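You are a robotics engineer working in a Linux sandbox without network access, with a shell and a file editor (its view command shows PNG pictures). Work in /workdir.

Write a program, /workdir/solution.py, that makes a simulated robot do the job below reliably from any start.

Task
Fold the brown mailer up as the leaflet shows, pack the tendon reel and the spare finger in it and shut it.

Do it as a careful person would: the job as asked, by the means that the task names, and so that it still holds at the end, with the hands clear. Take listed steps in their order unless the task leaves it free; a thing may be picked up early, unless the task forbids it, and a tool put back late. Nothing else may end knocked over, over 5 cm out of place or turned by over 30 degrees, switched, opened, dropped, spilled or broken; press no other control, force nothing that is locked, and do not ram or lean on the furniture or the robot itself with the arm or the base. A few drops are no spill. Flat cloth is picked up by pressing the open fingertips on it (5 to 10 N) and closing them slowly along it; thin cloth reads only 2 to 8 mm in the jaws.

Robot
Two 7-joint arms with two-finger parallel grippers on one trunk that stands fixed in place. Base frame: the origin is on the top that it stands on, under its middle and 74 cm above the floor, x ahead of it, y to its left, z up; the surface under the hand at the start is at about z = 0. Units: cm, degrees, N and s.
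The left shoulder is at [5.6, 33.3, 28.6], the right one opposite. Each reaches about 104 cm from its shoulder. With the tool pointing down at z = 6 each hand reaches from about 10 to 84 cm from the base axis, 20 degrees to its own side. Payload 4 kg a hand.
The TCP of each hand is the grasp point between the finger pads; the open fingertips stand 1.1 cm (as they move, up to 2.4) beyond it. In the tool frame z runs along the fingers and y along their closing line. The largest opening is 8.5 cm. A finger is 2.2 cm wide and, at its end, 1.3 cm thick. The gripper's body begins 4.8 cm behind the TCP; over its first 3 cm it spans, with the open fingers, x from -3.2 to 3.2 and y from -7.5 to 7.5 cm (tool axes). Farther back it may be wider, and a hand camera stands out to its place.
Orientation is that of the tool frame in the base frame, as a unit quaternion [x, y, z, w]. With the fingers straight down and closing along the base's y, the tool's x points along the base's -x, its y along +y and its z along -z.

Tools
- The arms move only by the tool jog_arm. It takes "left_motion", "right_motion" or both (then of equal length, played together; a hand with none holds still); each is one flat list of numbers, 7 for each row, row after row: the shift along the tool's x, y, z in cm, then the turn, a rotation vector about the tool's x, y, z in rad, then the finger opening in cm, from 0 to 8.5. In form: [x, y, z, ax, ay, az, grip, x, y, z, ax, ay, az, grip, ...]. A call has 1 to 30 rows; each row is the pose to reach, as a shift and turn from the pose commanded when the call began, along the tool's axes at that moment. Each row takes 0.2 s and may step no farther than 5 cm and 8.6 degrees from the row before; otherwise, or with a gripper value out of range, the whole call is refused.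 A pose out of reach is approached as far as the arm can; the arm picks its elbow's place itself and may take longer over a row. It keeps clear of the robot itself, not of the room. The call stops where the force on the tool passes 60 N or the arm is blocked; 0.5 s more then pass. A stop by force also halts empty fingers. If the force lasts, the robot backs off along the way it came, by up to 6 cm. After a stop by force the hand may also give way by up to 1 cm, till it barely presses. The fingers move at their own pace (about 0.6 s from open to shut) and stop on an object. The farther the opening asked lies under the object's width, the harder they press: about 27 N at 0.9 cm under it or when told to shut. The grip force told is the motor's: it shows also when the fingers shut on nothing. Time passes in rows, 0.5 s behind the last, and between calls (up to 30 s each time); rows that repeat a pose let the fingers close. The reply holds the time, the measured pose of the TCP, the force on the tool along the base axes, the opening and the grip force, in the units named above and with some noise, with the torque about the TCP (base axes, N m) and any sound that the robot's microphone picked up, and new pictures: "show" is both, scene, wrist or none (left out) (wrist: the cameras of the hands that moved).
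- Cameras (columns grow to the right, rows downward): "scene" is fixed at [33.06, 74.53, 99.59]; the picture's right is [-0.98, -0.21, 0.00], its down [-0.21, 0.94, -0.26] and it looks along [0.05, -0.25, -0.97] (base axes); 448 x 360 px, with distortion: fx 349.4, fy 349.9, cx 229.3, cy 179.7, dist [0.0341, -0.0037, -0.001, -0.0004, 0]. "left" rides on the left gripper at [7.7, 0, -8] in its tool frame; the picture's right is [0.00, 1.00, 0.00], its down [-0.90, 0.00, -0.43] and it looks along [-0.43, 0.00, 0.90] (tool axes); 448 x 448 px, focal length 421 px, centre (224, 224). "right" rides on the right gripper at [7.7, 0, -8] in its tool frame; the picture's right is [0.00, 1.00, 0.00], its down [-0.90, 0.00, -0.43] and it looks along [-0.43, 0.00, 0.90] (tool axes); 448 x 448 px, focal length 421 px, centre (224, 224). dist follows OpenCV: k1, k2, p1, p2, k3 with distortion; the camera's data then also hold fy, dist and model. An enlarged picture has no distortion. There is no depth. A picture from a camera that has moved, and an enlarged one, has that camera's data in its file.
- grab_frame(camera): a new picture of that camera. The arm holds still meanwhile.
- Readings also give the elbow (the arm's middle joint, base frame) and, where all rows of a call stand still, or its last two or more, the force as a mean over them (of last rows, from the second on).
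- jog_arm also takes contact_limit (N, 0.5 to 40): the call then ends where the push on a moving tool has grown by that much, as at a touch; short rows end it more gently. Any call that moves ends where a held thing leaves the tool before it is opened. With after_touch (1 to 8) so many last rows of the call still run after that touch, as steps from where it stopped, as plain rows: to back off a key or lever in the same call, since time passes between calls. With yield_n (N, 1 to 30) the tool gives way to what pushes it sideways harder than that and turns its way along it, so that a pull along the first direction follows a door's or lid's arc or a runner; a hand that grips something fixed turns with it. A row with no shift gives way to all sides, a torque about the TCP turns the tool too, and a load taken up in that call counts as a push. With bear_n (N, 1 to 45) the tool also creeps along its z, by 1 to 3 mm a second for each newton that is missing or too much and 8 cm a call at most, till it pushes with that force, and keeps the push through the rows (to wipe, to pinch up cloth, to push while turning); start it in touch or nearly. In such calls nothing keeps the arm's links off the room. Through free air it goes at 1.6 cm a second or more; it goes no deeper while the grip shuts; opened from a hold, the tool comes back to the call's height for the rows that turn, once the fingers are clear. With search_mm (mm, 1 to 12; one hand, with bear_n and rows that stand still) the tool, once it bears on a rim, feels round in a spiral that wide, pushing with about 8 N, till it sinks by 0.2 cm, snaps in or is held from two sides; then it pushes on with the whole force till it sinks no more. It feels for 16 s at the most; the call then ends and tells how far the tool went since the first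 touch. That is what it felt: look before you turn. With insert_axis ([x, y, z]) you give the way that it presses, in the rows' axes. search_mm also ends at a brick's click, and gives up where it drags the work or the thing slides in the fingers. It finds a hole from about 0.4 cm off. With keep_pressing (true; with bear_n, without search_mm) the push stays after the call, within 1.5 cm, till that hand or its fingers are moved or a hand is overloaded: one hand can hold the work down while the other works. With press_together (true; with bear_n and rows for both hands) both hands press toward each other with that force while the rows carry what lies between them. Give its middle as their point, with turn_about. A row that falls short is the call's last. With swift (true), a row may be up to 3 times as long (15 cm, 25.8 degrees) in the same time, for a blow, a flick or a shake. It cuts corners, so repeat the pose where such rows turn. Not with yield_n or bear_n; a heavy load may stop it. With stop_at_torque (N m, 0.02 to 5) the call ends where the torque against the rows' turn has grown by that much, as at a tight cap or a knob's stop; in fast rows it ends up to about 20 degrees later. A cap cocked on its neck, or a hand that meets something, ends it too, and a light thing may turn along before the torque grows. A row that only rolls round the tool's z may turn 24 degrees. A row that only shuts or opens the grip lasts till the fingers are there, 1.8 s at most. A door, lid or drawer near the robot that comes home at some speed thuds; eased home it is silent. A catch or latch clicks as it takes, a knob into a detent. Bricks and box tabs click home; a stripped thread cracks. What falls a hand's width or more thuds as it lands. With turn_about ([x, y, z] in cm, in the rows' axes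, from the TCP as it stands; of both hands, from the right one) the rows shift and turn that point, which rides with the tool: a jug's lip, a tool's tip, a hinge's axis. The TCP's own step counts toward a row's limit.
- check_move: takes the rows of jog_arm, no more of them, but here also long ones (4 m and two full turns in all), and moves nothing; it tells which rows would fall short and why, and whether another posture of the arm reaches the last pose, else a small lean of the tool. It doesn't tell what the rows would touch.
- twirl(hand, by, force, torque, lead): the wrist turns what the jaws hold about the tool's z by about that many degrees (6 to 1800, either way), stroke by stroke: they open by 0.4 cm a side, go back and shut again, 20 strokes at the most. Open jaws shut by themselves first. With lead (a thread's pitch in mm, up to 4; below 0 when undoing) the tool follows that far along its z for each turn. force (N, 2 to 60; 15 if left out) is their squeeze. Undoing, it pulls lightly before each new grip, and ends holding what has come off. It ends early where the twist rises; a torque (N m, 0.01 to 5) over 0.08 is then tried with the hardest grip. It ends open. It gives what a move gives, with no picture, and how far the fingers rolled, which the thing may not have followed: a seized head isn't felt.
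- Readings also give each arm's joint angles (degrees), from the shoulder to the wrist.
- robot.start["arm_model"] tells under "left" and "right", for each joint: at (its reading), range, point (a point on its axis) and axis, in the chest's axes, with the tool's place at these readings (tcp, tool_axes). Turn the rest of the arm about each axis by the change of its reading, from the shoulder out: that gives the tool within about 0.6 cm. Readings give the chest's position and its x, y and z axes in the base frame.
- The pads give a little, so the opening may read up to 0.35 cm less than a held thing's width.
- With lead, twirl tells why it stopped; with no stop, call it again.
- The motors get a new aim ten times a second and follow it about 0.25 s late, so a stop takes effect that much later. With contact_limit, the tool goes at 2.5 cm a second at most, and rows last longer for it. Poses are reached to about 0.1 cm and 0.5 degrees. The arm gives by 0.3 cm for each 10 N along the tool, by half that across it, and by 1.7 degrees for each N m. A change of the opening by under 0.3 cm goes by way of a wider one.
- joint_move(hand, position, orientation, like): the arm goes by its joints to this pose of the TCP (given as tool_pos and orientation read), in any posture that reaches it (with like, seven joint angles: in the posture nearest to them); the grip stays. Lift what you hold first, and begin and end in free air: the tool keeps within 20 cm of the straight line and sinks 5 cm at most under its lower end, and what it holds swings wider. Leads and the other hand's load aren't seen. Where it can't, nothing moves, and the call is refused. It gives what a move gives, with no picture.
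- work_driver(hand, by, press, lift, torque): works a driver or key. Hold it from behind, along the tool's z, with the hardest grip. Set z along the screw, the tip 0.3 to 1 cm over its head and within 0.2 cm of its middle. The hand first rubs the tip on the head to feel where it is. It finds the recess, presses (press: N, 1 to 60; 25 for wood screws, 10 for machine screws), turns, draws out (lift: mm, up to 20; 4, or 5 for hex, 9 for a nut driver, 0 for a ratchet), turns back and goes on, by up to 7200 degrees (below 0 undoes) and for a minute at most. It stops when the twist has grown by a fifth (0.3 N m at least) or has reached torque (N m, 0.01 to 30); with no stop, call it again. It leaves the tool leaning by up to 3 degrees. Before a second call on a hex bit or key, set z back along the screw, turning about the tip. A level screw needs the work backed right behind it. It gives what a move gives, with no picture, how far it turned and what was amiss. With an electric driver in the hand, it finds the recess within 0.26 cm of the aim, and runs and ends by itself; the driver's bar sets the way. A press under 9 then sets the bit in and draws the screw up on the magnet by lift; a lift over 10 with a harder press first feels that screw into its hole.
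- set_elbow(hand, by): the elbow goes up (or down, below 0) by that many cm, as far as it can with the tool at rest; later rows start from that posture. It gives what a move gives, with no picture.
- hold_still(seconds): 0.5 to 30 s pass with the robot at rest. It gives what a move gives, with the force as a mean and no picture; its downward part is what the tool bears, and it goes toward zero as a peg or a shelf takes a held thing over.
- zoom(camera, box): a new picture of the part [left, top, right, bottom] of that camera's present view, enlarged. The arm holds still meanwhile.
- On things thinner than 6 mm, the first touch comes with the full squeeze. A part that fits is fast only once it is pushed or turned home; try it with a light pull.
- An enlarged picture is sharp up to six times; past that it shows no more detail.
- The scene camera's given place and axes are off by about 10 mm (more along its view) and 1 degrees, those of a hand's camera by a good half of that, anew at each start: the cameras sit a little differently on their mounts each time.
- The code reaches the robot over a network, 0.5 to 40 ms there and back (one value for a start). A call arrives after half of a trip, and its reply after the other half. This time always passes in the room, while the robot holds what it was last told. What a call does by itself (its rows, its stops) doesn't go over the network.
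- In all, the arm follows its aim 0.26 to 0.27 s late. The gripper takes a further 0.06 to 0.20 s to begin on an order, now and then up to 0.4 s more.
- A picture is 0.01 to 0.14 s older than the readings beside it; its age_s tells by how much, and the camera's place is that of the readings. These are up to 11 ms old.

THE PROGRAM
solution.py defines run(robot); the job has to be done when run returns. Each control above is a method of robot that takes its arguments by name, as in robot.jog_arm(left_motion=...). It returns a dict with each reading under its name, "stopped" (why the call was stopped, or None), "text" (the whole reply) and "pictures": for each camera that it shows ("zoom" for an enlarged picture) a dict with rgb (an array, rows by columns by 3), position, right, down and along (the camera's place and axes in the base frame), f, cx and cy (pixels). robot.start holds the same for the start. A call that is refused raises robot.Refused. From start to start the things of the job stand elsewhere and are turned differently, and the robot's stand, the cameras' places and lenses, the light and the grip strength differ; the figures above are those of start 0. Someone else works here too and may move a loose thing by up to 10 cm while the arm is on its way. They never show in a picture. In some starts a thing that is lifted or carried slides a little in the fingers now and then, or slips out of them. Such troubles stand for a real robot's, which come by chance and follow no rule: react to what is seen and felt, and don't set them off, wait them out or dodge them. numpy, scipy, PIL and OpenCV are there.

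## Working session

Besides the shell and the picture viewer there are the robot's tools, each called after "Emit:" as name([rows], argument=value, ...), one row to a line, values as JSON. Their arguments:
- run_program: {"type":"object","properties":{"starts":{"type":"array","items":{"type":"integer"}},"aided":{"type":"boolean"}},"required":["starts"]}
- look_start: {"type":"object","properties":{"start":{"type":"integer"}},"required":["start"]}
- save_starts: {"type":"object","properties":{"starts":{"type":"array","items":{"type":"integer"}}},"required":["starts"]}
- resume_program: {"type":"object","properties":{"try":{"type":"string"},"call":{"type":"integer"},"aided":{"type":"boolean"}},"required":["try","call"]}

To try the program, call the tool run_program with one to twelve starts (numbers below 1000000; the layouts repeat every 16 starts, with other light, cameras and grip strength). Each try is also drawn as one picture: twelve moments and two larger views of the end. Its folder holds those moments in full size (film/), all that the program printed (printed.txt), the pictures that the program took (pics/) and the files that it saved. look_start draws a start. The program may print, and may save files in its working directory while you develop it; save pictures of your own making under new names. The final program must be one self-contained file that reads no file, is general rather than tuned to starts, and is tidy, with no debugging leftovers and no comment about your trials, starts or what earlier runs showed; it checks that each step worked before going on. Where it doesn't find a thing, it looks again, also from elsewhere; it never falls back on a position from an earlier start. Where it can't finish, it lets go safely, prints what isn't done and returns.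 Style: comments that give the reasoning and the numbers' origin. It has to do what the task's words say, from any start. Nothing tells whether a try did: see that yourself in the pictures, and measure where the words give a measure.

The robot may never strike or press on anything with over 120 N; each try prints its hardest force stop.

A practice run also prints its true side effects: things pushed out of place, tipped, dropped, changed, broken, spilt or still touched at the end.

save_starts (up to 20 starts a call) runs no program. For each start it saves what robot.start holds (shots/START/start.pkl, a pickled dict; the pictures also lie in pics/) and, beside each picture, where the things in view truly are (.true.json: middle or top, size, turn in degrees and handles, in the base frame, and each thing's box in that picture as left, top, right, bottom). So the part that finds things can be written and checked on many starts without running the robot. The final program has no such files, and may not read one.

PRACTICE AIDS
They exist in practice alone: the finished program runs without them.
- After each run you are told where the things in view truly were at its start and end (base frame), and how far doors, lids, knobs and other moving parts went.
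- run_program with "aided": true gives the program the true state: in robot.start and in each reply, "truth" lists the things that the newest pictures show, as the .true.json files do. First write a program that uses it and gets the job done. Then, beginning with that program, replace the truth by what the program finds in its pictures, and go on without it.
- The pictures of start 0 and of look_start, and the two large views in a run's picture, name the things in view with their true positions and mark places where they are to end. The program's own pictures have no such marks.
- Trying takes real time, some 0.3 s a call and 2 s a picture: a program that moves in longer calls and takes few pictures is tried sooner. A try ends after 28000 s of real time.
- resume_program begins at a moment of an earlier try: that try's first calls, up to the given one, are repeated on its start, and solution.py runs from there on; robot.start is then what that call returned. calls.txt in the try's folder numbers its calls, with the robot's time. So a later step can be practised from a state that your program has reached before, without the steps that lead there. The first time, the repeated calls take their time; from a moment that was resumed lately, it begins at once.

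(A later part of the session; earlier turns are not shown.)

```bash
cd /workdir; cat src/c_plan.py
```

```text
# ---------------------------------------------------------------------------- the room

Thing = namedtuple('Thing', 'site size')           # lying on the table: (x, y, yaw) and its box


def to_local(site, points):
    return (np.asarray(points, float) - [site[0], site[1], 0]) @ rot(Z, site[2])


class Table(namedtuple('Table', 'yaw low high')):
    """Its extent along its own axes; its +Y is towards the wall."""

    def depth(self, points):
        """How far inside its edge."""
        q = to_local((0, 0, self.yaw), points)[..., :2]
        return np.minimum(q - self.low, self.high - q).min(-1)


def box_distance(points, low, high):
    beyond = np.maximum(np.subtract(low, points), points - high)
    return norm(np.maximum(beyond, 0)) + np.minimum(beyond.max(-1), 0)


def rod_distance(points, a, b, radius):
    a, b = np.array(a, float), np.array(b, float)
    along = np.clip((points - a) @ (b - a) / ((b - a) @ (b - a)), 0, 1)
    return norm(points - a - along[..., None] * (b - a)) - radius


class Room:
    """Distance to everything that must not be touched, kept on a grid."""
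    CORNER, CELL, SHAPE = np.array([-66, -105, 0.]), 1.5, (112, 141, 56)

    def __init__(self, table=None, leaflet=None):
        self.table, self.leaflet = table, leaflet
        self.points = p = self.CORNER + np.moveaxis(np.indices(self.SHAPE, 'f4'), 0, -1) * self.CELL
        parts = [rod_distance(p, shoulder - 40 * Z, shoulder, 4.7) for shoulder in SHOULDER.values()]
        parts += [np.maximum(norm(p[..., :2] + (1.5, 0)) - 4.6, p[..., 2] - 9),   # the trunk's foot,
                  box_distance(p, (-12, -3, 8), (8, 3, 13)),                   # its bracket
                  rod_distance(p, (-1, 0, 10), (-22, 0, 75), 3.5)]            # and its pole
        if leaflet is not None:                                               # an easel leaning back
            q = to_local(leaflet, p)
            parts.append(np.maximum(box_distance(q, (-21.3, -9.8, -9), (21.3, 300, 27)),
                                    -(q[..., 1] + 9.8) * 0.87 + q[..., 2] * 0.49))
        if table is not None:
            # The wall is behind the table, and other furniture, with things on it, may stand at its ends.
            q = to_local((0, 0, table.yaw), p)
            end = np.minimum(table.high[0] - q[..., 0], q[..., 0] - table.low[0])
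            parts += [table.high[1] + 1 - q[..., 1], np.maximum(end + 3, q[..., 2] - 20), np.maximum(end + 10, q[..., 2] - 38)]
        self.fixed = self.grid = np.minimum.reduce(parts).astype('f4')

    def set_things(self, things):
        self.grid = self.fixed.copy()
        for thing in things:
            q = to_local(thing.site, self.points[:, :, :12])
            half = np.array(thing.size) / 2
            near = box_distance(q, -half * [1, 1, 9], half * [1, 1, 2])
            self.grid[:, :, :12] = np.minimum(self.grid[:, :, :12], near)

    def gap(self, points):
        index = np.moveaxis((np.asarray(points) - self.CORNER) / self.CELL, -1, 0)
        return ndimage.map_coordinates(self.grid, index, order=1, mode='nearest')

    def arm_gap(self, balls):
        """The two balls next to the shoulder are left out: they always overlap its own column."""
        keep = np.r_[:len(BALLS) + 5, -3:0]
        return (self.gap(balls[..., keep, :]) - ARM_RADII[keep]).min(-1)


# ---------------------------------------------------------------------------- choosing strokes and sites

def placed(sites, poses):
    """Poses of the mailer frame in the base frame; arrays of sites and of poses broadcast."""
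    sites = np.asarray(sites, float)
    turn = rot(Z, sites[..., 2])
    return Pose(apply(turn, poses.p) + sites * [1, 1, 0], turn @ poses.R, poses.grip)


def picked(poses, *index):
    return Pose(*(part[index] for part in poses))


def comfort(room, hand, poses):
    """Least margin of each pose, to the joints' limits and (less 1 cm) to the room."""
    ease = posture(hand, poses.p, poses.R)[2]
    fine = ease > 0
    balls = arm_balls(hand, poses.p[fine], poses.R[fine], np.broadcast_to(poses.grip, ease.shape)[fine])[0]
    ease[fine] = np.minimum(ease[fine], room.arm_gap(balls) - 1)
    return ease


def margins(room, step, sites, worker, wanted=0.):
    """Margins of a step's strokes and of its holds at each site; over 3 cm is as good as any.

    Whatever has fallen below the wanted margin is not looked at any further.
    """
    strokes = np.tile(np.minimum(3 * step.stroke_room, 3), (len(sites), 1))
    for key in range(step.keys.p.shape[1]):
        i, j = np.nonzero(strokes > wanted)
        strokes[i, j] = np.minimum(strokes[i, j], comfort(room, worker, placed(sites[i], picked(step.keys, j, key))))
    if not step.may_hold:
        return strokes, np.full((len(sites), 1), 3.)
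    holds = np.minimum(3 * step.hold_room, 3) * ((strokes > wanted) @ (2 * step.apart > wanted))
    for poses in (step.hovers, step.hold_poses):
        i, j = np.nonzero(holds > wanted)
        poses = placed(sites[i], picked(poses, j))
        holds[i, j] = np.minimum(holds[i, j], comfort(room, OTHER[worker], poses))
    pressing = np.array([hold.kind in ('base', 'flap') for hold in step.holds])[j]
    holds[i, j] = np.minimum(holds[i, j], np.where(pressing, room.table.depth(poses.p + poses.R[..., 2] * 2) - 4.5, 3))
    return strokes, holds


def best_margin(room, step, sites, wanted):
    """For each site, the margin of the step's best pair of stroke and hold."""
    best = np.full(len(sites), -9.)
    for worker, k in itertools.product(HANDS, range(0, len(sites), 300)):
        strokes, holds = margins(room, step.prepare(), sites[k:k + 300], worker, wanted)
        for i in np.nonzero((strokes.max(1) > wanted) & (holds.max(1) > wanted))[0]:
            best[k + i] = max(best[k + i], np.minimum(np.minimum(strokes[i, :, None], holds[i]), 2 * step.apart).max())
    return best


Plan = namedtuple('Plan', 'margin worker stroke hold')


def plans(room, step, site, held=None):
    """The ways to do a step where the mailer lies, best first; `held` is the (hand, hold) in use."""
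    @functools.cache
    def working(worker, i):
        poses = placed(site, stacked(step.strokes[i]))
        return comfort(room, worker, poses).min(), arm_balls(worker, *poses)[0][::4]

    options = []
    for worker in HANDS:
        (strokes,), (holds,) = margins(room, step.prepare(), site[None], worker)
        for i in np.nonzero(strokes > 0)[0]:
            strokes[i] = min(strokes[i], working(worker, i)[0])
        pairs = np.minimum(np.minimum(strokes[:, None], holds), 2 * step.apart)
        merit = pairs + 0.15 * (strokes[:, None] + holds + np.minimum(step.apart, 4)) - step.twist / 60
        merit -= 0.03 * lean_of(step.keys.R[:, 2, None])          # upright is surer
        if step.may_hold:
            merit -= 0.01 * lean_of(step.hold_poses.R)
            merit += [held is not None and held[0] != worker and held[1] is hold for hold in step.holds]
        options += [(-merit[i, j], pairs[i, j], worker, i, j) for i, j in zip(*np.nonzero(pairs > 0))]
    for _, margin, worker, i, j in sorted(options)[:200]:
        if step.may_hold:
            one, other = working(worker, i)[1], arm_balls(OTHER[worker], *placed(site, step.holds[j].pose))[0]
            links = slice(len(BALLS), None)
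            if min(balls_gap(one, ARM_RADII, other[links], LINK_RADII).min(),
                   balls_gap(one[:, links], LINK_RADII, other, ARM_RADII).min()) < 2.5:
                continue
        yield Plan(margin, worker, step.strokes[i], step.holds[j])


class Slides:
    """All the sites that the card can be slid to without brushing anything, and the ways there."""
    REACH, CELL, TURN = 32, 1.0, 5

    def __init__(self, room, site, folds):
        self.room = room
        rim = np.concatenate([on_panel(name, along_outline(panel.outline, 3), folds) for name, panel in PANELS.items()])
        self.rim = rim[np.unique((rim / 1.5).round(), axis=0, return_index=True)[1]]
        steps = np.arange(-self.REACH, self.REACH + 1) * self.CELL
        # A flat blank can only be drawn along under the fingertips, which does not turn it.
        turns = np.arange(0, 360, self.TURN) if 'front wall' in folds else [0]
        self.sites = site + np.stack(np.meshgrid(steps, steps, turns, indexing='ij'), -1)
        # A card that starts close to something may keep that distance at first.
        self.start = np.array(site, float)
        self.least = min(self.clearance(self.start) - 0.15, 1.2)
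        free = np.stack([self.is_free(layer) for layer in np.moveaxis(self.sites, 2, 0)], -1)
        index = np.arange(free.size).reshape(free.shape)
        links = []
        for move in itertools.product((-1, 0, 1), repeat=3):
            if move > (0, 0, 0) and abs(move[2]) < len(turns):
                neighbour = np.roll(index, move, (0, 1, 2))
                both = free & free.flat[neighbour]
                both[[0, -1]] = both[:, [0, -1]] = False
                cost = norm(np.multiply(move, (self.CELL, self.CELL, self.TURN * 0.2)))
                links.append((index[both], neighbour[both], np.full(both.sum(), cost)))
        a, b, cost = map(np.concatenate, zip(*links))
        self.cost, self.previous = dijkstra(sparse.csr_matrix((cost, (a, b)), shape=(free.size,) * 2), False,
                                            index[self.REACH, self.REACH, 0], return_predecessors=True)
        self.coarse = (index[2::3, 2::3, ::2] if len(turns) > 1 else index[::2, ::2]).ravel()
        self.sites = self.sites.reshape(-1, 3)

    def clearance(self, sites):
        return self.room.gap(to_world(sites[..., None, :], self.rim)).min(-1)

    def is_free(self, sites):
        corners = to_world(sites[..., None, :], np.pad(PANELS['base'].outline, ((0, 0), (0, 1))))
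        support = self.room.table.depth(corners)
        away = norm((sites - self.start)[..., :2]) + abs(wrap((sites - self.start)[..., 2])) * 0.2
        free = (support.mean(-1) > 4) | (away < 6)
        free[free] = self.clearance(sites[free]) > np.minimum(self.least + 0.08 * away[free], 1.2)
        return free

    def route(self, goal):
        """Sites along the way to one of self.sites, with the grid's stairs cut off."""
        cells = [goal]
        while self.previous[cells[-1]] >= 0:
            cells.append(self.previous[cells[-1]])
        sites = self.sites[cells[::-1]]
        sites[:, 2] = np.unwrap(sites[:, 2], period=360)
        route, k = [sites[0]], 0
        while k < len(sites) - 1:
            for j in range(len(sites) - 1, k, -1):
                line = np.linspace(sites[k], sites[j], j - k + 1)[1:]
                if j == k + 1 or self.is_free(line).all():
                    break
            route += list(line)
            k = j
        return np.array(route)


def better_site(room, slides, steps, wanted):
    """The index of the reachable site that suits the longest run of the coming steps, or None."""
    cells = slides.coarse[np.isfinite(slides.cost[slides.coarse])]
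    cells = cells[slides.clearance(slides.sites[cells]) > min(slides.least, 1.2)]
    least, runs = np.full(len(cells), 2.), []
    for step in steps:
        least = np.minimum(least, best_margin(room, step, slides.sites[cells], wanted))
        cells, least = cells[least > wanted], least[least > wanted]
        if not len(cells):
            break
        order = np.argsort(slides.cost[cells] * 0.02 - least)
        runs.append(cells[order[:45:3]])
        cells, least = cells[order[:1500]], least[order[:1500]]
    for count in range(len(runs), 0, -1):                         # so far the arms were looked at one by one
        for cell in runs[count - 1]:
            found = (next(plans(room, step, slides.sites[cell]), None) for step in steps[:count])
            if all(plan and plan.margin > wanted for plan in found):
                return cell
    return None


# ---------------------------------------------------------------------------- ways through free air

def polar(hand, pose):
    """A pose as heading and distance from the arm's column, height, lean (2) and roll.

    The roll is counted as the last joint counts it, so that straight lines in these numbers
    never run through that joint's end.
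    """
    offset, axis = pose.p - SHOULDER[hand], pose.R[:, 2]
    lean = lean_of(pose.R) * -axis[:2] / (norm(axis[:2]) + 1e-12)
    straight = leaned(pose.R, lean + 1e-12, -norm(lean))
    elbow, wrist, _ = posture(hand, pose.p, pose.R)
    joint = heading((wrist - elbow) @ pose.R)
    roll = joint + wrap(heading(straight[:, 0]) - heading(offset) - joint)
    return np.array([heading(offset), norm(offset[:2]), pose.p[2], *lean, roll])


def from_polar(hand, rows, grip):
    rows = np.asarray(rows, float)
    p = SHOULDER[hand] * [1, 1, 0] + rot(Z, rows[:, 0])[..., 0] * rows[:, 1:2] + rows[:, 2:3] * Z
    lean = Rotation.from_rotvec(np.radians(np.stack([-rows[:, 4], rows[:, 3], 0 * rows[:, 0]], -1))).as_matrix()
    return Pose(p, lean @ upright(rows[:, 0] + rows[:, 5]), np.full(len(rows), grip))


POLAR_CM = np.array([0.75, 1, 1, 0.5, 0.5, 0.4])                 # what a unit of each is worth as a way


def polar_line(a, b):
    return np.linspace(a, b, int(norm((b - a) * POLAR_CM) / 1.5) + 2)[1:]


def air_route(room, hand, start, goal, other_balls, card_dots, load=()):
    """Poses from start to goal that keep clear of everything, or None.

    Tried in turn: straight, up and over, and two random trees grown towards each other.  `load`
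    are balls (x, y, z, radius) in the tool frame.  Next to its ends a way need be no roomier
    than they are.
    """
    ends = np.array([polar(hand, start), polar(hand, goal)])
    load = np.reshape(load, (-1, 4))

    def gaps(rows):
        poses = from_polar(hand, rows, goal.grip)
        balls, ease = arm_balls(hand, *poses)
        found = [ease + 1.5, room.arm_gap(balls), balls_gap(balls, ARM_RADII, other_balls, ARM_RADII) - 0.5,
                 (balls[..., 2] - ARM_RADII).min(-1) - 0.5, [hand_gap(Pose(*pose), card_dots) for pose in zip(*poses)]]
        if len(load):
            carried = poses.p[:, None] + load[:, :3] @ np.swapaxes(poses.R, -1, -2)
            found += [(room.gap(carried) - load[:, 3]).min(-1), balls_gap(carried, load[:, 3], other_balls, ARM_RADII),
                      balls_gap(carried, load[:, 3], card_dots, np.zeros(len(card_dots)))]
        return np.transpose(found)

    at_ends = gaps(ends)
    if at_ends[1, 2] < -0.5:                                      # the other arm is where this one is to go
        return None

    def free_run(a, b):
        """The rows from a towards b, as far as they are free."""
        rows = polar_line(a, b)
        away = norm((rows[:, None] - ends) * POLAR_CM)
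        wanted = np.minimum((at_ends + 0.05 * away[..., None]).min(1), 1.6) - 0.15
        return rows[np.logical_and.accumulate((gaps(rows) >= wanted).all(1))]

    def is_free(a, b):
        return len(free_run(a, b)) == len(polar_line(a, b))

    def grown():
        random = np.random.default_rng(0)
        trees = [[[end]] for end in ends]                         # each node is its way from the root
        for k in range(300):
            aim = ends[random.integers(2)] + (random.normal(size=6) * [30, 12, 6, 16, 16, 50] + [0, 0, 14, 0, 0, 0]) * random.random()
            met = []
            for tree in trees[::(-1) ** k]:
                way = min(tree, key=lambda way: norm((way[-1] - aim) * POLAR_CM))
                run = free_run(way[-1], aim)
                if not len(run):
                    break
                tree.append(way + [run[-1]])
                met.append(tree[-1])
                if len(met) == 2 and np.allclose(run[-1], aim):
                    there, back = met[::(-1) ** k]
                    return there + back[-2::-1]
                aim = run[-1]
        return None

    simple = [ends] + [[ends[0], *(np.r_[end[:2], max(end[2], height), end[3:]] for end in ends), ends[1]]
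                       for height in (ends[:, 2].max() + 3, 20, 28, 36)]
    corners = next((way for way in simple if all(map(is_free, way, way[1:]))), None)
    corners = grown() if corners is None else corners
    if corners is None:
        return None
    rows, k = [], 0
    while k < len(corners) - 1:                                   # leave out the corners that are not needed
        j = next(j for j in range(len(corners) - 1, k, -1) if j == k + 1 or is_free(corners[k], corners[j]))
        rows, k = rows + list(polar_line(corners[k], corners[j])), j
    return [Pose(*pose) for pose in zip(*from_polar(hand, rows, goal.grip))]


def resting_poses(room, hand, near, avoid):
    """High, upright poses for an idle hand that keep clear of these arm balls, nearest first."""
    rows = np.array(list(itertools.product(range(-150, 151, 12), (30, 38, 46, 54), (27, 34), [0], [0], (-90, 0, 90))))
    poses = from_polar(hand, rows, near.grip)
    balls = arm_balls(hand, *poses)[0]
    margin = np.minimum(comfort(room, hand, poses), balls_gap(balls[:, None], ARM_RADII, avoid, ARM_RADII).min(1) / 2.5)
    cost = norm((rows - polar(hand, near)) * POLAR_CM) - 12 * np.minimum(margin, 4)
    return [Pose(*(part[k] for part in poses)) for k in np.argsort(cost) if margin[k] > 1.5]
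```

```bash
cd /workdir; cat src/d_arms.py src/g_job.py
```

```text
# ---------------------------------------------------------------------------- driving the arms

class Arms:
    """The robot's controls in terms of poses in the base frame."""

    def __init__(self, robot):
        self.robot, self.reading, self.clicks = robot, robot.start, 0
        self.aim = {hand: self.pose(hand) for hand in HANDS}     # what each hand was last told
        self.pressing = None                                      # (hand, force) while one holds the card down
        self.carrying = False

    def pose(self, hand):
        return Pose(np.array(self.reading[f'{hand}_tool_pos'], float),
                    Rotation.from_quat(self.reading[f'{hand}_orientation']).as_matrix(),
                    float(np.clip(self.reading[f'{hand}_grip_width'], 0, OPEN)))

    def force(self, hand):
        return np.array(self.reading.get(f'{hand}_mean force', self.reading[f'{hand}_wrist_force']), float)

    def torque(self, hand):
        """About the TCP, in N cm."""
        return np.array(self.reading[f'{hand}_wrist_torque'], float) * 100

    def balls(self, hand):
        return arm_balls(hand, *self.pose(hand), np.array(self.reading[f'{hand}_elbow'], float))[0]

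    def take(self, reading):
        self.clicks += 'click' in reading['text']
        if 'left_tool_pos' in reading:
            self.reading = reading
        return reading

    def settle(self, hand, turn=False):
        """Count from where the hand is.  After a stop the robot does so too, also for its turn."""
        pose, aim = self.pose(hand), self.aim[hand]
        self.aim[hand] = Pose(pose.p, pose.R if turn else aim.R, aim.grip)

    def move(self, hand, poses, stride=4.6, swing=8.2, **options):
        """Run through these poses, a row each or more if far apart.  Returns why it stopped."""
        if self.pressing and self.pressing[0] == hand:
            self.pressing = None
        while poses:
            origin, rows = self.aim[hand], []
            for pose in poses:
                last = rows[-1] if rows else origin
                turn = rotvec(last.R.T @ pose.R)
                count = int(max(norm(pose.p - last.p) / stride, np.degrees(norm(turn)) / swing)) + 1
                rows += [Pose(last.p + (pose.p - last.p) * share, last.R @ Rotation.from_rotvec(turn * share).as_matrix(), pose.grip)
                         for share in np.arange(1, count + 1) / count]
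            batch = list(itertools.takewhile(lambda row: norm(rotvec(origin.R.T @ row.R)) < 2.6, rows[:30]))
            motion = [float(value) for row in batch
                      for value in (*(row.p - origin.p) @ origin.R, *rotvec(origin.R.T @ row.R), row.grip)]
            reading = self.take(self.robot.jog_arm(**{f'{hand}_motion': motion}, **options))
            self.aim[hand], poses, stopped = batch[-1], rows[len(batch):], reading['stopped']
            if 'out of reach' in reading['text'] and norm(self.pose(hand).p - batch[-1].p) > 0.5:
                stopped = stopped or 'out of reach'
            if stopped:
                self.settle(hand, True)
                if 'held thing left' not in stopped or self.carrying:
                    return stopped
                # Also told when fingertips merely come off the card: go on from the nearest row.
                poses = rows[np.argmin([norm(row.p - self.aim[hand].p) for row in batch]):]
                if self.pressing:
                    self.settle(self.pressing[0], True)
                    self.keep_pressing(*self.pressing)
            elif 'bear_n' in options:
                # The robot has crept on by itself, and its aim lies ahead by what the arm gives.
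                way = origin.R @ options['insert_axis']
                give = options['bear_n'] * (0.015 + 0.015 * (way @ origin.R[:, 2]) ** 2)
                crept = way * ((self.pose(hand).p - batch[-1].p) @ way + give)
                self.aim[hand], *poses = [row._replace(p=row.p + crept) for row in [batch[-1]] + poses]
        return None

    def raise_elbow(self, hand):
        """The elbow drifts sideways over long ways; the planner counts on its being up."""
        pose = self.pose(hand)
        if norm(posture(hand, pose.p, pose.R)[0] - self.reading[f'{hand}_elbow']) > 6:
            self.take(self.robot.set_elbow(hand=hand, by=6))


    def shift(self, hand, by, **options):
        return self.move(hand, [self.aim[hand]._replace(p=self.aim[hand].p + by)], **options)

    def grip(self, hand, opening):
        self.move(hand, [self.aim[hand]._replace(grip=opening)] * 5)

    def touch(self, hand, by, force, stride=0.2):
        """Go slowly until something is felt."""
        return self.shift(hand, by, stride=stride, contact_limit=force) is not None

    def bear(self, hand, poses, force, way=-Z, **options):
        """Run through poses while the robot keeps up a push."""
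        return self.move(hand, poses, bear_n=force, insert_axis=(way @ self.aim[hand].R).tolist(), **options)


    def keep_pressing(self, hand, force, pose=None):
        self.bear(hand, [pose or self.aim[hand]] * (4 if pose else 8), force, keep_pressing=True)
        self.pressing = hand, force

# ---------------------------------------------------------------------------- the job

class Job:
    def __init__(self, robot):
        self.arms = Arms(robot)
        self.room = self.site = None
        self.folds = {}
        self.held = None                  # (hand, hold) while the card is being held
        self.anchor = None                # the holder's pose and the site when it first touched

    # ------------------------------------------------------------------ getting about

    def card_dots(self):
        return raised_dots({}) if self.site is None else to_world(self.site, raised_dots(self.folds))

    def fly(self, hand, route):
        """Take the hand along a way through free air."""
        arms = self.arms
        # The route's poses are 1.5 cm apart: take longer strides except next to its ends.
        rows = [pose for k, pose in enumerate(route, 1 - len(route))
                if k % (2 if min(-k, k + len(route)) < 7 else 3) == 0]
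        arms.settle(hand)
        stopped = arms.move(hand, rows)
        there = arms.pose(hand)
        if stopped or norm(there.p - route[-1].p) > 1 or norm(rotvec(there.R.T @ route[-1].R)) > 0.06:
            raise Trouble(f'the {hand} hand did not get where it was sent ({stopped or "out of reach"})')
        arms.raise_elbow(hand)
        arms.settle(hand)

    def try_flights(self, flights, load=()):
        """Do these (hand, goal) flights one after the other, provided that there is a way for all."""
        poses = {hand: self.arms.pose(hand) for hand in HANDS}
        balls = {hand: self.arms.balls(hand) for hand in HANDS}
        routes = []
        for hand, goal in flights:
            routes.append(air_route(self.room, hand, poses[hand], goal, balls[OTHER[hand]], self.card_dots(), load))
            if routes[-1] is None:
                return False
            poses[hand], balls[hand] = goal, arm_balls(hand, *goal)[0]
        for (hand, _), route in zip(flights, routes):
            self.fly(hand, route)
        return True

    def asides(self, hand, poses):
        """A few flights that put an idle hand where the other one can take these poses."""
        avoid = np.concatenate([arm_balls(OTHER[hand], *poses)[0], self.arms.balls(OTHER[hand])[None]])
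        return [(hand, pose) for pose in resting_poses(self.room, hand, self.arms.aim[hand], avoid)[:45:15]]

    def travel(self, hand, goal, load=(), then=None):
        """Fly one hand, with the other one stepping aside if it is in the way there or of the poses `then`."""
        then = stacked([goal]) if then is None else then
        clear = balls_gap(self.arms.balls(OTHER[hand]), ARM_RADII, arm_balls(hand, *then)[0], ARM_RADII).min() > 3
        return ((clear and self.try_flights([(hand, goal)], load))
                or any(self.try_flights([aside, (hand, goal)], load) for aside in self.asides(OTHER[hand], then)))

    def meet(self, goals):
        """Fly both hands to their goals, in whichever order leaves room."""
        orders = [[(hand, goals[hand]) for hand in order] for order in (HANDS, HANDS[::-1])]
        return (any(self.try_flights(order) for order in orders)
                or any(self.try_flights([aside, first, second]) for first, second in orders
                       for aside in self.asides(second[0], stacked([first[1]]))))

    # ------------------------------------------------------------------ holding the card

    def take_hold(self, hand, hold, force):
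        arms = self.arms
        pose = placed(self.site, hold.pose)
        if hold.kind in ('pinch', 'lid'):
            astride = backed_off(placed(self.site, hold.hover), -7)
            if arms.move(hand, [astride], contact_limit=5):
                raise Trouble('a finger met the edge that it was to pass')
            arms.move(hand, [pose._replace(grip=3.5)] + [pose] * 5)
            self.anchor = pose, self.site
        else:
            arms.move(hand, [pose._replace(p=pose.p + Z * 0.7)], stride=1.5)
            if not arms.touch(hand, -1.3 * Z, 2.5):
                raise Trouble('nothing to hold down where the card should be')
            self.anchor = arms.pose(hand), self.site
            arms.keep_pressing(hand, force)
            self.even_out(hand, force)
        self.held = hand, hold
        self.follow_holder()

    def even_out(self, hand, force):
        """The arm twists under load: share the push between both tips and take out any drag."""
        arms = self.arms
        for _ in range(3):
            pose, push, aim = arms.pose(hand), arms.force(hand), arms.aim[hand]
            tip = pose.p + pose.R[:, 2] * tip_z(pose.grip)
            axis = unit(np.cross(pose.R[:, 1], Z))
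            torque = (arms.torque(hand) - np.cross(tip - pose.p, push)) @ axis
            if abs(torque) < 0.8 * force and norm(push[:2]) < 0.15 * force:
                break
            turn = rot(axis, torque * 0.02)                       # the wrist gives 0.017 degrees per N cm
            evened = Pose(tip + turn @ (aim.p - tip) + push * [1, 1, 0] / 35, turn @ aim.R, aim.grip)
            arms.keep_pressing(hand, force, evened)

    def follow_holder(self):
        """The card goes with the fingers that hold it, which give a little under load."""
        (then, site), now = self.anchor, self.arms.pose(self.held[0])
        turn = wrap(heading(now.R @ then.R.T @ X))
        tips = [pose.p + pose.R[:, 2] * tip_z(now.grip) for pose in (then, now)]
        centre = tips[1] + rot(Z, turn) @ (site * [1, 1, 0] - tips[0])
        self.site = np.array([*centre[:2], site[2] + turn])

    def let_go(self):
        if not self.held:
            return
        arms, (hand, hold) = self.arms, self.held
        arms.settle(hand)
        if hold.kind in ('pinch', 'lid'):
            arms.move(hand, [arms.aim[hand]._replace(grip=3.5)] * 3 + [backed_off(placed(self.site, hold.hover), -7)] * 2)
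        else:
            arms.bear(hand, [arms.aim[hand]] * 6, 2.5)            # ease off first, or the card is flicked along
            self.follow_holder()
            arms.shift(hand, Z * 1.5, stride=0.5)
        self.held = None
        arms.move(hand, [placed(self.site, hold.hover)], stride=2)

    def slide(self, route):
        """Draw the card along these sites, taking a new hold wherever the last one runs out."""
        arms, dots, k = self.arms, raised_dots(self.folds), 0
        unheld = raised_dots(self.folds, set(PANELS) - {'front wall'})
        pinched = 'front wall' in self.folds
        holds = [hold for hold in HOLDS if hold.kind in (('pinch',) if pinched else ('base', 'flap'))
                 and min(hand_gap(hold.pose._replace(grip=hold.hover.grip), dots, slice(2, None)),
                         hand_gap(hold.pose, unheld), hand_gap(hold.hover, dots)) > 0.4]
        poses = placed(route[:, None], stacked([hold.pose for hold in holds]))
        support = 9 if pinched else self.room.table.depth(poses.p + poses.R[..., 2] * 2) - 4.5
        margin = {hand: np.minimum(comfort(self.room, hand, poses), support) for hand in HANDS}
        while k < len(route) - 1:
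            options = []
            for hand in HANDS:
                least = np.minimum.accumulate(margin[hand][k:])
                options += [(run - 1, min(least[run - 1, j], 3) - holds[j].pose.R[2, 2] * 4, hand, j)
                            for j, run in enumerate((least > 0.3).sum(0)) if run > 1]
            if not options:
                raise Trouble('no hand can slide the card any further')
            run, _, hand, j = max(options)
            self.let_go()
            way = Pose(poses.p[k:k + run + 1, j], poses.R[k:k + run + 1, j], OPEN)
            if not self.travel(hand, placed(self.site, holds[j].hover), then=way):
                raise Trouble('no free way to the card')
            self.take_hold(hand, holds[j], 8)
            # Aim at the planned sites, whatever the hold has done to the card.
            aim = arms.aim[hand]
            grasp = Pose(to_local(self.site, aim.p), rot(Z, -self.site[2]) @ aim.R, aim.grip)
            rows = [placed(site, grasp) for site in route[k + 1:k + run + 1]]
            if pinched:
                arms.move(hand, [row._replace(p=row.p + Z * 0.1) for row in rows] + rows[-1:])
            else:
                arms.bear(hand, [aim._replace(p=row.p) for row in rows], 8, stride=0.5)
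            self.follow_holder()
            self.let_go()
            k += run

    # ------------------------------------------------------------------ bending

    def press_edge(self, hand, beside, out, push):
        """Slide a fingertip along the table until it presses on the card's edge.

        The card is 2.4 mm thick and the arm finds its aim to 1 mm, so the tip's height is set by
        force: it bears lightly on the table, where the arm gives 1 cm for 33 N.
        """
        arms = self.arms
        arms.move(hand, [beside._replace(p=beside.p + Z * 0.6)], stride=1.5)
        if not arms.touch(hand, -1.0 * Z, 2.5):
            raise Trouble('the table was not felt beside the card')
        table = arms.pose(hand).p[2]
        lightly = min(0.5 * push, 4)
        arms.shift(hand, Z * (arms.force(hand)[2] - lightly) / 33)
        arms.shift(hand, -out * 0.8, stride=0.4)
        for attempt in range(6):
            force, above = arms.force(hand), arms.pose(hand).p[2] - table
            self.eyes.probe(f'h{above:.2f}')  #dev
            if above > CARD / 2:
                return False
            # More than this, and the push might all be the table's friction.
            if attempt and 0.8 < force[2] < push and force @ out > max(0.6 * force[2] + 0.3 * push, 0.7 * push):
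                return True
            rise = (force[2] - lightly) / 33 - max(above, 0) * (force[2] < 0.8)
            arms.bear(hand, [arms.aim[hand]._replace(p=arms.aim[hand].p + Z * rise)] * 10, push, -out)
        return True

    def start_flap(self, hand, lift, beside):
        """Lift a flat flap by its edge until it stays a little above the table.

        Returns where the tool met the edge, or None if the edge slipped off.
        """
        arms, turn = self.arms, rot(Z, self.site[2])
        out = turn @ lift.out
        pressing = self.press_edge(hand, beside, out, lift.push)
        felt, edge, carried = arms.pose(hand), arms.aim[hand], False
        if pressing:
            give = lift.push / 22                                 # arm and card give 1 cm for 22 N
            arc = [edge._replace(p=edge.p + out * give + turn @ swung(
                       lift, {name: share * angle for name, angle in lift.top.items()}, give))
                   for share in np.r_[np.arange(0.04, 0.6, 0.05), 0.7, 0.85, 1, 1, 1]]
            if lift.panel != 'tuck flap':
                arms.bear(hand, arc, lift.push, -out)
            else:                                                 # a constant push would buckle the lid
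                arms.move(hand, arc)
            carried = norm(arms.force(hand)) > 2
            self.eyes.probe('top', True)  #dev
            arms.move(hand, [*arc[-4:-8:-1], arc[-7]._replace(p=arc[-7].p + out * (give + 2.2))])
        arms.move(hand, [beside._replace(p=felt.p + out * 1.8 + Z * 0.7)])
        arms.settle(hand)
        self.eyes.probe('rest', True)  #dev
        return felt.p if carried else None

    def stroke(self, step, plan):
        arms, hand = self.arms, plan.worker
        path = [placed(self.site, pose) for pose in plan.stroke]
        if step.kind == 'side':
            # The holder tilts the card about the far side's crease.
            out, level = rot(Z, self.site[2]) @ X * SIGN[step.subject], arms.aim[OTHER[hand]]
            tilt = self.site * [1, 1, 0] - out * HALF_X, rot(np.cross(out, Z), SIDE_TILT)
            path = [swivelled(pose, *tilt) for pose in path]
        if step.kind == 'side':
            arms.move(OTHER[hand], [swivelled(level, *tilt)] * 2, swing=1)
            arms.move(hand, [path[1]], stride=1.5)
            arms.bear(hand, [arms.aim[hand]] * 12, 3.5, -out)
            self.eyes.probe('edge', True)  #dev
            offset, path = out * ((arms.aim[hand].p - path[2].p) @ out + 0.2), path[3:]
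        elif step.kind == 'wall':
            lift = LIFTS[step.subject]
            for _ in range(4):
                felt = self.start_flap(hand, lift, path[1])
                if felt is not None:
                    break
            else:
                raise Trouble('the edge kept slipping off the finger')
            # Take the edge anew, now well up on the finger, and go on from where it is felt.
            out, offset = rot(Z, self.site[2]) @ lift.out, felt - path[2].p
            path[7] = path[7]._replace(p=path[7].p + out * 0.3)
            arms.move(hand, [pose._replace(p=pose.p + offset) for pose in path[4:8]], stride=2.5)
            arms.bear(hand, [arms.aim[hand]] * 9, 0.7 * lift.push, -out)
            self.eyes.probe('again')  #dev
            offset, path = offset + out * ((arms.aim[hand].p - path[7].p - offset) @ out + 0.3), path[8:]
        else:
            if arms.move(hand, [path[1]], contact_limit=5):
                raise Trouble('the finger met the card too early')
            offset, path = 0, path[2:]
        if step.kind == 'upright':
            # Near 150 degrees the ears come up against the sides; from there on it takes force and time.
            lowest = np.argmin([pose.p[2] for pose in path])
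            arms.move(hand, path[:lowest])
            arms.bear(hand, [arms.aim[hand]] * 60, 35)
            self.eyes.probe('press', True)  #dev
            path = path[lowest:]
        self.eyes.note(step, plan, offset)
        stopped = self.eyes.run(hand, [pose._replace(p=pose.p + offset) for pose in path])
        if step.kind == 'side':
            arms.move(OTHER[hand], [level] * 2, swing=1)
        if stopped:
            raise Trouble(stopped)

    def bend(self, step, coming):
        plan = next(plans(self.room, step, self.site, self.held), None)
        if plan is None or plan.margin < (0.8 if self.folds else 0.2):
            self.let_go()
            slides = Slides(self.room, self.site, self.folds)
            cell = better_site(self.room, slides, coming, 0.9)
            if cell is not None:
                self.slide(slides.route(cell))
                self.eyes.find_card()
            plan = next(plans(self.room, step, self.site), None)
            if plan is None:
                raise Trouble('no place where both hands can work on the card')
        for plan in itertools.islice(plans(self.room, step, self.site, self.held), 0, 24, 6):
            holder, start = OTHER[plan.worker], placed(self.site, plan.stroke[0])
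            if plan.hold is None:
                self.let_go()
                if self.travel(plan.worker, start, then=placed(self.site, stacked(some(plan.stroke, 9)))):
                    break
                continue
            if self.held and self.held[0] == holder and self.held[1] is plan.hold and self.try_flights([(plan.worker, start)]):
                break
            self.let_go()
            if self.meet({plan.worker: start, holder: placed(self.site, plan.hold.hover)}):
                self.take_hold(holder, plan.hold, 25 if plan.hold.kind == 'rim' else 36)
                break
        else:
            raise Trouble('no free way to the card')
        self.stroke(step, plan)
        self.folds = step.after
        if self.held:
            self.follow_holder()
```

```bash
cd /workdir; cat src/e_views.py
```

```text
# ---------------------------------------------------------------------------- pictures

CAMERA_AT = np.array([7.7, 0, -8])                               # a hand's camera, in the tool frame
CAMERA_AXES = np.array([[0, 1, 0], [-0.903, 0, -0.43], [-0.43, 0, 0.903]]).T
COLUMNS = np.array([(*shoulder[:2], z, 5.0) for shoulder in SHOULDER.values() for z in range(2, 33, 5)]
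                   + [(-1.5, 0, 3, 5.5), (-7, 0, 10.5, 4.5), (-1, 0, 10.5, 4.5), (5, 0, 10.5, 4.5)]
                   + [(-1 - 21 * share, 0, 10 + 65 * share, 3.8) for share in np.linspace(0, 1, 15)])


def robot_balls(*arms):
    return np.concatenate([COLUMNS] + [np.column_stack([balls, ARM_RADII]) for balls in arms])


class Lens:
    """What has been learnt about one hand's camera."""

    def __init__(self):
        self.error = np.zeros(6)          # of its mount: shift in cm and turn in degrees, along its own axes
        self.wood = None                  # redness and yellowness of the table, under this camera's colour cast


class Camera:
    """A pinhole camera among balls (x, y, z, radius) that hide things from it."""

    def __init__(self, p, R, balls, lens, f=421., centre=(224, 224), size=(448, 448)):
        self.p, self.R, self.lens = np.array(p, float), np.array(R, float), lens
        self.f, self.centre, self.size = f, np.array(centre) - 0.5, np.array(size)
        self.balls = balls[norm(balls[:, :3] - self.p) > balls[:, 3] + 1.5]

    def placed(self):
        error = self.lens.error
        return self.p + self.R @ error[:3], self.R @ Rotation.from_rotvec(np.radians(error[3:])).as_matrix()

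    def pixels(self, points):
        p, R = self.placed()
        q = (points - p) @ R
        return q[..., :2] / np.maximum(q[..., 2:], 0.01) * self.f + self.centre

    def sees(self, points, border=6):
        """Which points are in the picture and not behind the robot."""
        pixels = self.pixels(points)
        seen = ((pixels >= border) & (pixels <= self.size - 1 - border)).all(-1)
        rays, centres = points[seen] - self.p, self.balls[:, :3] - self.p
        ahead = unit(rays) @ centres.T
        along = np.clip(ahead, 0, norm(rays)[:, None])
        seen[seen] = ((centres ** 2).sum(-1) - 2 * along * ahead + along ** 2 > (self.balls[:, 3] + 0.5) ** 2).all(-1)
        return seen


class View(Camera):
    """A picture from a hand's camera."""

    def __init__(self, picture, balls, lens):
        super().__init__(picture['position'], np.transpose([picture[axis] for axis in ('right', 'down', 'along')]), balls, lens,
                         picture['f'], (picture['cx'], picture['cy']), picture['rgb'].shape[1::-1])
        self.rgb = picture['rgb']
        # In log ratios a colour cast is a mere offset.  Grain and gloss move the wood's colour along
        # the line R/G = 0.45 G/B, so redness is counted from that line: card 0.05, dark red floor 0.3.
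        red, green, blue = cv2.split(np.log(cv2.GaussianBlur(self.rgb.astype('f4'), (0, 0), 1.2) + 4))
        self.yellow = green - blue
        self.red = red - green - 0.45 * self.yellow
        self.light = green

    def hidden(self):
        """NaN where the robot stands before the table, else 0."""
        pixels = np.moveaxis(np.mgrid[2:self.size[1]:4, 2:self.size[0]:4][::-1], 0, -1)
        p, R = self.placed()
        rays = np.insert((pixels - self.centre) / self.f, 2, 1, -1) @ R.T
        seen = self.sees(p - rays * p[2] / np.minimum(rays[..., 2:], -0.01), 0)
        return cv2.resize(np.where(seen, 0, np.nan).astype('f4'), tuple(self.size), interpolation=cv2.INTER_NEAREST)

    @functools.lru_cache(maxsize=64)
    def looks_like(self, kind):
        """1 for the pixels of that kind of surface, 0 for the others."""
        red, yellow = self.red - self.lens.wood[0], self.yellow - self.lens.wood[1]
        wood, grey = (abs(yellow) < 0.18) & (abs(red) < 0.13), (yellow < -0.2) & (abs(red) < 0.11)
        dim = self.light < (np.median(self.light[wood]) if wood.any() else 0) - 0.35
        return self.hidden + {
            'wood': wood, 'table': wood & (abs(red + 0.015) < 0.05), 'card': wood * np.clip((red - 0.01) / 0.035, 0, 1),
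            'white': grey & ~dim, 'dark': grey & dim, 'floor': (red > 0.15) & (yellow < -0.15),
            'red': red > 0.45, 'blue': yellow < -0.62}[kind]


def table_colour(views):
    """The table is the least red of the wooden things in the room, and fills most of the pictures."""
    red, yellow = (np.concatenate([getattr(view, name)[::4, ::4].ravel() for view in views]) for name in ('red', 'yellow'))
    red, yellow = (values[abs(yellow - 0.4) < 0.17] for values in (red, yellow))
    mode = np.percentile(red, 20)
    for _ in range(6):
        near = abs(red - mode) < 0.015
        mode = red[near].mean()
    return mode, np.median(yellow[near])


def hand_camera(pose, balls):
    return Camera(pose.p + pose.R @ CAMERA_AT, pose.R @ CAMERA_AXES, balls, Lens())


def looking_poses(target, distance):
    """Open hands all round whose camera has the target a little above the middle of its picture."""
    ray = unit(CAMERA_AXES @ (0, -0.08, 1))
    leans = [(0, 0)] + list(itertools.product(range(0, 360, 45), (20, 38)))
    R = np.array([leaned(upright(yaw), rot(Z, towards) @ X, lean) for yaw in range(0, 360, 30) for towards, lean in leans])
    R = R[(R @ ray)[:, 2] < -0.7]                                 # no flatter than 45 degrees
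    return Pose(target - R @ (CAMERA_AT + ray * distance), R, np.full(len(R), OPEN))


# ---------------------------------------------------------------------------- finding things by their colours

def level_grid(centre, reach, cell):
    steps = np.arange(-round(reach / cell), round(reach / cell) + 1) * cell
    return np.stack(np.meshgrid(centre[0] + steps, centre[1] + steps, [0], indexing='ij'), -1)[:, :, 0]


def mosaic(views, kind, points):
    """For a grid of points: the share of the pictures that show this kind of surface there, or NaN."""
    layers = np.array([cv2.remap(view.looks_like(kind).astype('f4'), view.pixels(points).astype('f4'), None,
                                 cv2.INTER_LINEAR, borderValue=np.nan) for view in views])
    count = np.isfinite(layers).sum(0)
    return np.nansum(layers, 0) / np.where(count, count, np.nan)


def best_stretch(values):
    """Start and end of the run of values with the greatest sum."""
    sums = np.r_[0, np.cumsum(values)]
    end = np.argmax(sums - np.minimum.accumulate(sums))
    return np.argmin(sums[:end + 1]), end


def find_table(views, blank):
    """The rectangle with the most table and the least else; its front is the side with the most floor beyond."""
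    reach, cell = 110, 0.5
    grid = level_grid((0, 0), reach, cell)
    top, white, floor = (mosaic(views, kind, grid) for kind in ('table', 'white', 'floor'))
    worth = np.nan_to_num(1.5 * top + 0.4 * white - floor - 0.5, nan=-0.02).astype('f4')     # the leaflet stands on it
    worth[(norm(grid - to_world(blank, 5 * Y)) < 24) & ~(floor > 0.1)] = 0.3

    def rectangle(yaw):
        cells = ((grid @ rot(Z, yaw).T + reach) / cell).astype('f4')
        turned = cv2.remap(worth, cells[..., 1], cells[..., 0], cv2.INTER_LINEAR)
        x0, x1 = best_stretch(np.maximum(turned, 0).sum(1) - 1)
        for _ in range(2):
            y0, y1 = best_stretch(turned[x0:x1].sum(0))
            x0, x1 = best_stretch(turned[:, y0:y1].sum(1))
        return turned[x0:x1, y0:y1].sum(), Table(yaw, np.array([x0, y0]) * cell - reach, np.array([x1 - 1, y1 - 1]) * cell - reach)

    def floor_in_front(table):
        q = to_local((0, 0, table.yaw), grid[floor > 0.5])
        return ((q[:, 0] > table.low[0]) & (q[:, 0] < table.high[0]) & (abs(q[:, 1] - table.low[1] + 12) < 12)).sum()

    yaw = max(range(0, 90, 3), key=lambda yaw: rectangle(yaw)[0])
    yaw = max(yaw + np.arange(-2, 2, 0.25), key=lambda yaw: rectangle(yaw)[0])
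    tables = [rectangle(float(wrap(yaw + turn)))[1] for turn in (0, 90, 180, 270)]
    return max(sorted(tables, key=lambda table: table.high[1] - table.low[1])[:2], key=floor_in_front)


def match(views, pattern, grid, yaws, allowed=True):
    """The site on a grid that a pattern fits best, and the fit: 1 at best, 0 for nothing.

    A pattern lists (kind of surface, points in the thing's frame, weight); a negative weight
    tells where that surface is not to be seen.
    """
    cell, size = grid[1, 0, 0] - grid[0, 0, 0], len(grid)
    border = int(max(norm(points[:, :2]).max() for _, points, _ in pattern) / cell) + 2
    wide = level_grid(grid[size // 2, size // 2], (size // 2 + border) * cell, cell)

    @functools.cache
    def layer(kind, z):
        return np.nan_to_num(mosaic(views, kind, wide + Z * z)).astype('f4')

    fits = np.zeros((len(yaws), size, size), 'f4')
    for fit, yaw in zip(fits, yaws):
        for kind, points, weight in pattern:
            corners = (points @ rot(Z, yaw).T / cell + border).round().astype(int)
            for (i, j, _), z in zip(corners, points[:, 2]):
                fit += weight / len(points) * layer(kind, z)[i:i + size, j:j + size]
    fits = np.where(allowed, fits, -9)
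    k, i, j = np.unravel_index(fits.argmax(), fits.shape)
    return np.array([*grid[i, j, :2], wrap(yaws[k])]), float(fits[k, i, j])


def find(views, pattern, table=None, near=None, turns=(0, 180)):
    """Search the whole table, or near a site, with yaws of turns[0] +- turns[1]; then sharpen the best match."""
    radius = max(norm(points[:, :2]).max() for _, points, _ in pattern)
    cell = 1. if radius > 10 else 0.5
    grid = level_grid((15, 0), 85, cell) if near is None else level_grid(near, 14, cell)
    step = np.degrees(1.5 * cell / radius)
    yaws = turns[0] + np.linspace(-turns[1], turns[1], int(2 * turns[1] / step) + 1)
    site, _ = match(views, pattern, grid, yaws, table is None or table.depth(grid) > 1)
    return match(views, pattern, level_grid(site, 2 * cell, cell / 5), site[2] + np.linspace(-step, step, 9) * (turns[1] > 0))


def patch(xs, ys, zs):
    return np.array(list(itertools.product(xs, ys, zs)), float)


def ring(radius, z, count=20):
    return rot(Z, np.arange(count) * 360 / count) @ X * radius + Z * z


def easel_face(xs, zs):
    points = patch(xs, [-9.65], zs)
    return points + Y * points[:, 2:] * 0.563


# Sizes and colours are from rectified close-ups.  The leaflet leans back on an easel; its margin is white.
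LEAFLET = [('white', easel_face(np.linspace(-20.3, 20.3, 15), [0.6]), 0.5),
           ('white', easel_face(np.linspace(-20, 20, 13), (3, 7, 11, 15)), 0.5),
           ('table', easel_face((-20, -17, -10, 0, 10, 17, 20), (0.6, 3, 7, 11)), -0.7),
           ('white', patch(np.linspace(-20, 20, 15), (-10.6, -12.5), [0]), -0.7),
           ('white', easel_face((-26, -23.5, -22, 22, 23.5, 26), (0.6, 3)), -0.7)]
Item = namedtuple('Item', 'name size pattern turns')
FINGER = Item('spare finger', (11.5, 1.8, 1.9), [
    ('red', patch((-5.3, -4.5, 3.95, 5.3), (-0.3, 0.3), [1.5]), 0.35), ('blue', patch((-2.3, -1.5, -0.65), (-0.55, 0.55), [1.5]), 0.35),
    ('wood', patch(np.linspace(-4.5, 4, 9), (-1.4, 1.4), [1.5]), 0.3), ('wood', patch(np.linspace(-4.5, 4, 9), (-0.6, 0.6), [1.5]), -0.3),
    ('red', patch((-6.3, -3.6, 3.1, 6.3), (-0.3, 0.3), [1.5]), -0.2)], (0, 180))
REEL = Item('tendon reel', (5, 5, 1.7), [
    ('dark', ring(2.15, 1.7), 0.6), ('dark', ring(0.8, 1.7, 6), 0.4), ('dark', ring(2.9, 1.7), -0.6), ('dark', ring(3.8, 1.7), -0.4)], (0, 0))


def card_pattern(folds):
    """Card all along the inside of the mailer's outline, as seen from above, and none just outside it."""
    dots = np.concatenate([on_panel(name, DOTS[name], folds) for name in PANELS])
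    grid = level_grid((0, 5), 27, 1.5).reshape(-1, 3)
    gaps = norm(grid[:, None, :2] - dots[:, :2])
    grid[:, 2] = (np.where(gaps < gaps.min(1, keepdims=True) + 0.7, dots[:, 2], 0).max(1) / 3).round() * 3
    outside = gaps.min(1) > 0.9
    inward = norm(grid[:, None, :2] - grid[outside, :2]).min(1)
    return [('card', grid[~outside & (inward > 1.6) & (inward < 4)], 1), ('card', grid[outside & (gaps.min(1) < 2.6)], -1)]


# ---------------------------------------------------------------------------- fitting the card's edges

def _edges(name):
    """Points along a panel's outline and the way it runs there, without the creases of its flaps."""
    outline = PANELS[name].outline
    points, ways = [], []
    for a, b in zip(outline, np.roll(outline, -1, 0)):
        count = round(norm(b - a) / 0.7)
        points += [a + (b - a) * (k + 0.5) / count for k in range(count)]
        ways += [unit(b - a)] * count
    points, free = np.array(points), np.ones(len(points), bool)
    for flap in PANELS.values():
        if flap.parent == name:
            free &= ~within(flap.outline, points + 0.2 * flap.out[:2])
    return points[free], np.array(ways)[free]


EDGES = {name: _edges(name) for name in PANELS}


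def card_edges(folds, names=PANELS):
    """Points on the card's edges, a second set a little further along them, and which of them can show.

    A crease shows as an edge only once it is bent.
    """
    parts = []
    for name in names:
        panel, (points, ways) = PANELS[name], EDGES[name]
        shows = (abs(points @ panel.out[:2] - panel.crease) > 0.01) | (abs(folds.get(name, 0)) > 35)
        parts.append((on_panel(name, points, folds), on_panel(name, points + 0.1 * ways, folds), shows))
    return map(np.concatenate, zip(*parts))


def in_sight(camera, site, folds, points):
    """Which points (mailer frame) the camera sees, past the robot and the card itself."""
    eye, seen = to_local(site, camera.p), camera.sees(to_world(site, points))
    for name, panel in PANELS.items():
        R, t = placement(name, folds)
        origin, rays = (eye - t) @ R - Z * CARD / 2, (points - eye) @ R
        share = -origin[2] / np.where(abs(rays[:, 2]) > 1e-9, rays[:, 2], 1e-9)
        hits = origin[:2] + rays[:, :2] * share[:, None]
        sides = unit(np.roll(panel.outline, -1, 0) - panel.outline) @ [[0, 1], [-1, 0]]
        beyond = hits @ sides.T - (panel.outline * sides).sum(1)              # every panel is convex
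        inside = (beyond > -0.2).all(1) | (beyond < 0.2).all(1)
        seen &= ~(inside & (share > 0) & ((1 - share) * norm(rays) > 0.5))
    return seen


def edge_profiles(view, points, further, reach):
    """How much of an edge (0 to 1) there is at each pixel across these edges, and the way across."""
    pixels = view.pixels(points)
    along = unit(view.pixels(further) - pixels)
    across = along @ [[0, 1], [-1, 0]]
    spots = (pixels[:, None, None] + across[:, None, None] * np.arange(-reach - 1, reach + 2)[:, None, None]
             + along[:, None, None] * np.array([-3, 0, 3])[:, None]).astype('f4').reshape(len(points), -1, 2)
    squared = 0
    for image, typical in ((view.light, 0.045), (view.red, 0.016)):           # of a plain edge, over two pixels
        values = cv2.remap(image, spots, None, cv2.INTER_LINEAR, borderMode=cv2.BORDER_REPLICATE).reshape(len(points), -1, 3).mean(2)
        squared += ((values[:, 2:] - values[:, :-2]) / typical) ** 2
    ridge = squared / ndimage.maximum_filter1d(squared + 1e-9, 7, axis=1)     # keeps a strong edge as narrow as a weak one
    return squared / (1 + squared) * ridge ** 2, across


Fit = namedtuple('Fit', 'site folds share doubt')
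MOUNT_DOUBT = np.array([0.4, 0.4, 0.6, 0.6, 0.6, 0.6])            # of a Lens.error, as the robot's data give it


def fit_card(views, site, folds, reach=1.5, calibrate=False):
    """Move the model so that its edges lie on those in the pictures.

    The unknowns are the site, the bent creases' angles and, to calibrate, the cameras' mounts.
    The site is first searched on a grid within `reach`; then all are drawn to the nearest edges,
    with a pull that narrows from round to round.  `share` is that of the model's edges that
    were found, and `doubt` how unsure the site's x and y remain.
    """
    bent = [name for name in PANELS if folds.get(name)]
    lenses = list(dict.fromkeys(view.lens for view in views)) if calibrate else []
    doubts = np.concatenate([[3, 3, 6], [5.] * len(bent), *[MOUNT_DOUBT] * len(lenses)])
    first = np.concatenate([site, [folds[name] for name in bent], *[np.zeros(6)] * len(lenses)])
    values, offsets = first.copy(), np.arange(-45, 46)

    def state(values):
        for lens, error in zip(lenses, values[3 + len(bent):].reshape(-1, 6)):
            lens.error = error
        return values[:3], {**folds, **dict(zip(bent, values[3:]))}

    def measure():
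        """Edge profiles, and by how many pixels each unknown moves each edge across itself."""
        moved = []
        for step in np.eye(len(values)) * 0.05:
            site, now = state(values + step)
            points = to_world(site, next(card_edges(now)))
            moved.append([view.pixels(points) for view in views])
        site, now = state(values)
        points, further, shows = card_edges(now)
        profiles, slopes = [np.zeros((0, len(offsets)))], [np.zeros((0, len(values)))]
        for view, there in zip(views, np.swapaxes(moved, 0, 1)):
            seen = shows & in_sight(view, site, now, points)
            if seen.any():
                here, ahead = to_world(site, points[seen]), to_world(site, further[seen])
                profile, across = edge_profiles(view, here, ahead, offsets[-1])
                profiles.append(profile)
                slopes.append(((there[:, seen] - view.pixels(here)) * across).sum(-1).T / 0.05)
        return np.concatenate(profiles), np.concatenate(slopes)

    profiles, slopes = measure()
    if len(profiles) < 20:
        return Fit(site, folds, 0., 9.)
    # Edges that hang on unsure angles count for little in the search: their profiles are smeared.
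    smear = np.hypot(norm(slopes[:, 3:] * doubts[3:]), 2)
    blurred = np.array([ndimage.gaussian_filter1d(row - row.mean(), width, mode='constant') for row, width in zip(profiles, smear)])
    steps = np.arange(-reach, reach + 0.1, 0.25)
    grid = np.array(list(itertools.product(steps, steps, steps[::2] * 3)))
    index = np.clip((grid @ slopes[:, :3].T).round().astype(int) - offsets[0], 0, len(offsets) - 1)
    values[:3] += grid[blurred[np.arange(len(blurred)), index].sum(1).argmax()]

    for widths in ((1, 0.8, 0.6), (0.45, 0.3, 0.2), (0.1, 0.05, 0, 0)):
        (profiles, slopes), change = measure(), np.zeros(len(values))
        for width in np.repeat(widths, 3):
            spread = np.hypot(width * norm(slopes[:, 3:] * doubts[3:]), 1.5 + 2 * width)
            pull = profiles ** 2 * np.exp(-0.5 * ((offsets - (slopes @ change)[:, None]) / spread[:, None]) ** 2)
            found = pull.sum(1) / (pull.sum(1) + 0.15)
            # Neighbouring points err alike, so that each is worth a tenth of a measurement.
            weighted = slopes.T * found / spread ** 2 * 0.1
            covariance = np.linalg.inv(weighted @ slopes + np.diag(doubts ** -2.))
            change = covariance @ (weighted @ (pull @ offsets / (pull.sum(1) + 1e-9)) + (first - values) / doubts ** 2)
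        values += change
    return Fit(*state(values), float((found > 0.5).mean()), float(np.sqrt(np.linalg.eigvalsh(covariance[:2, :2]).max())))
```

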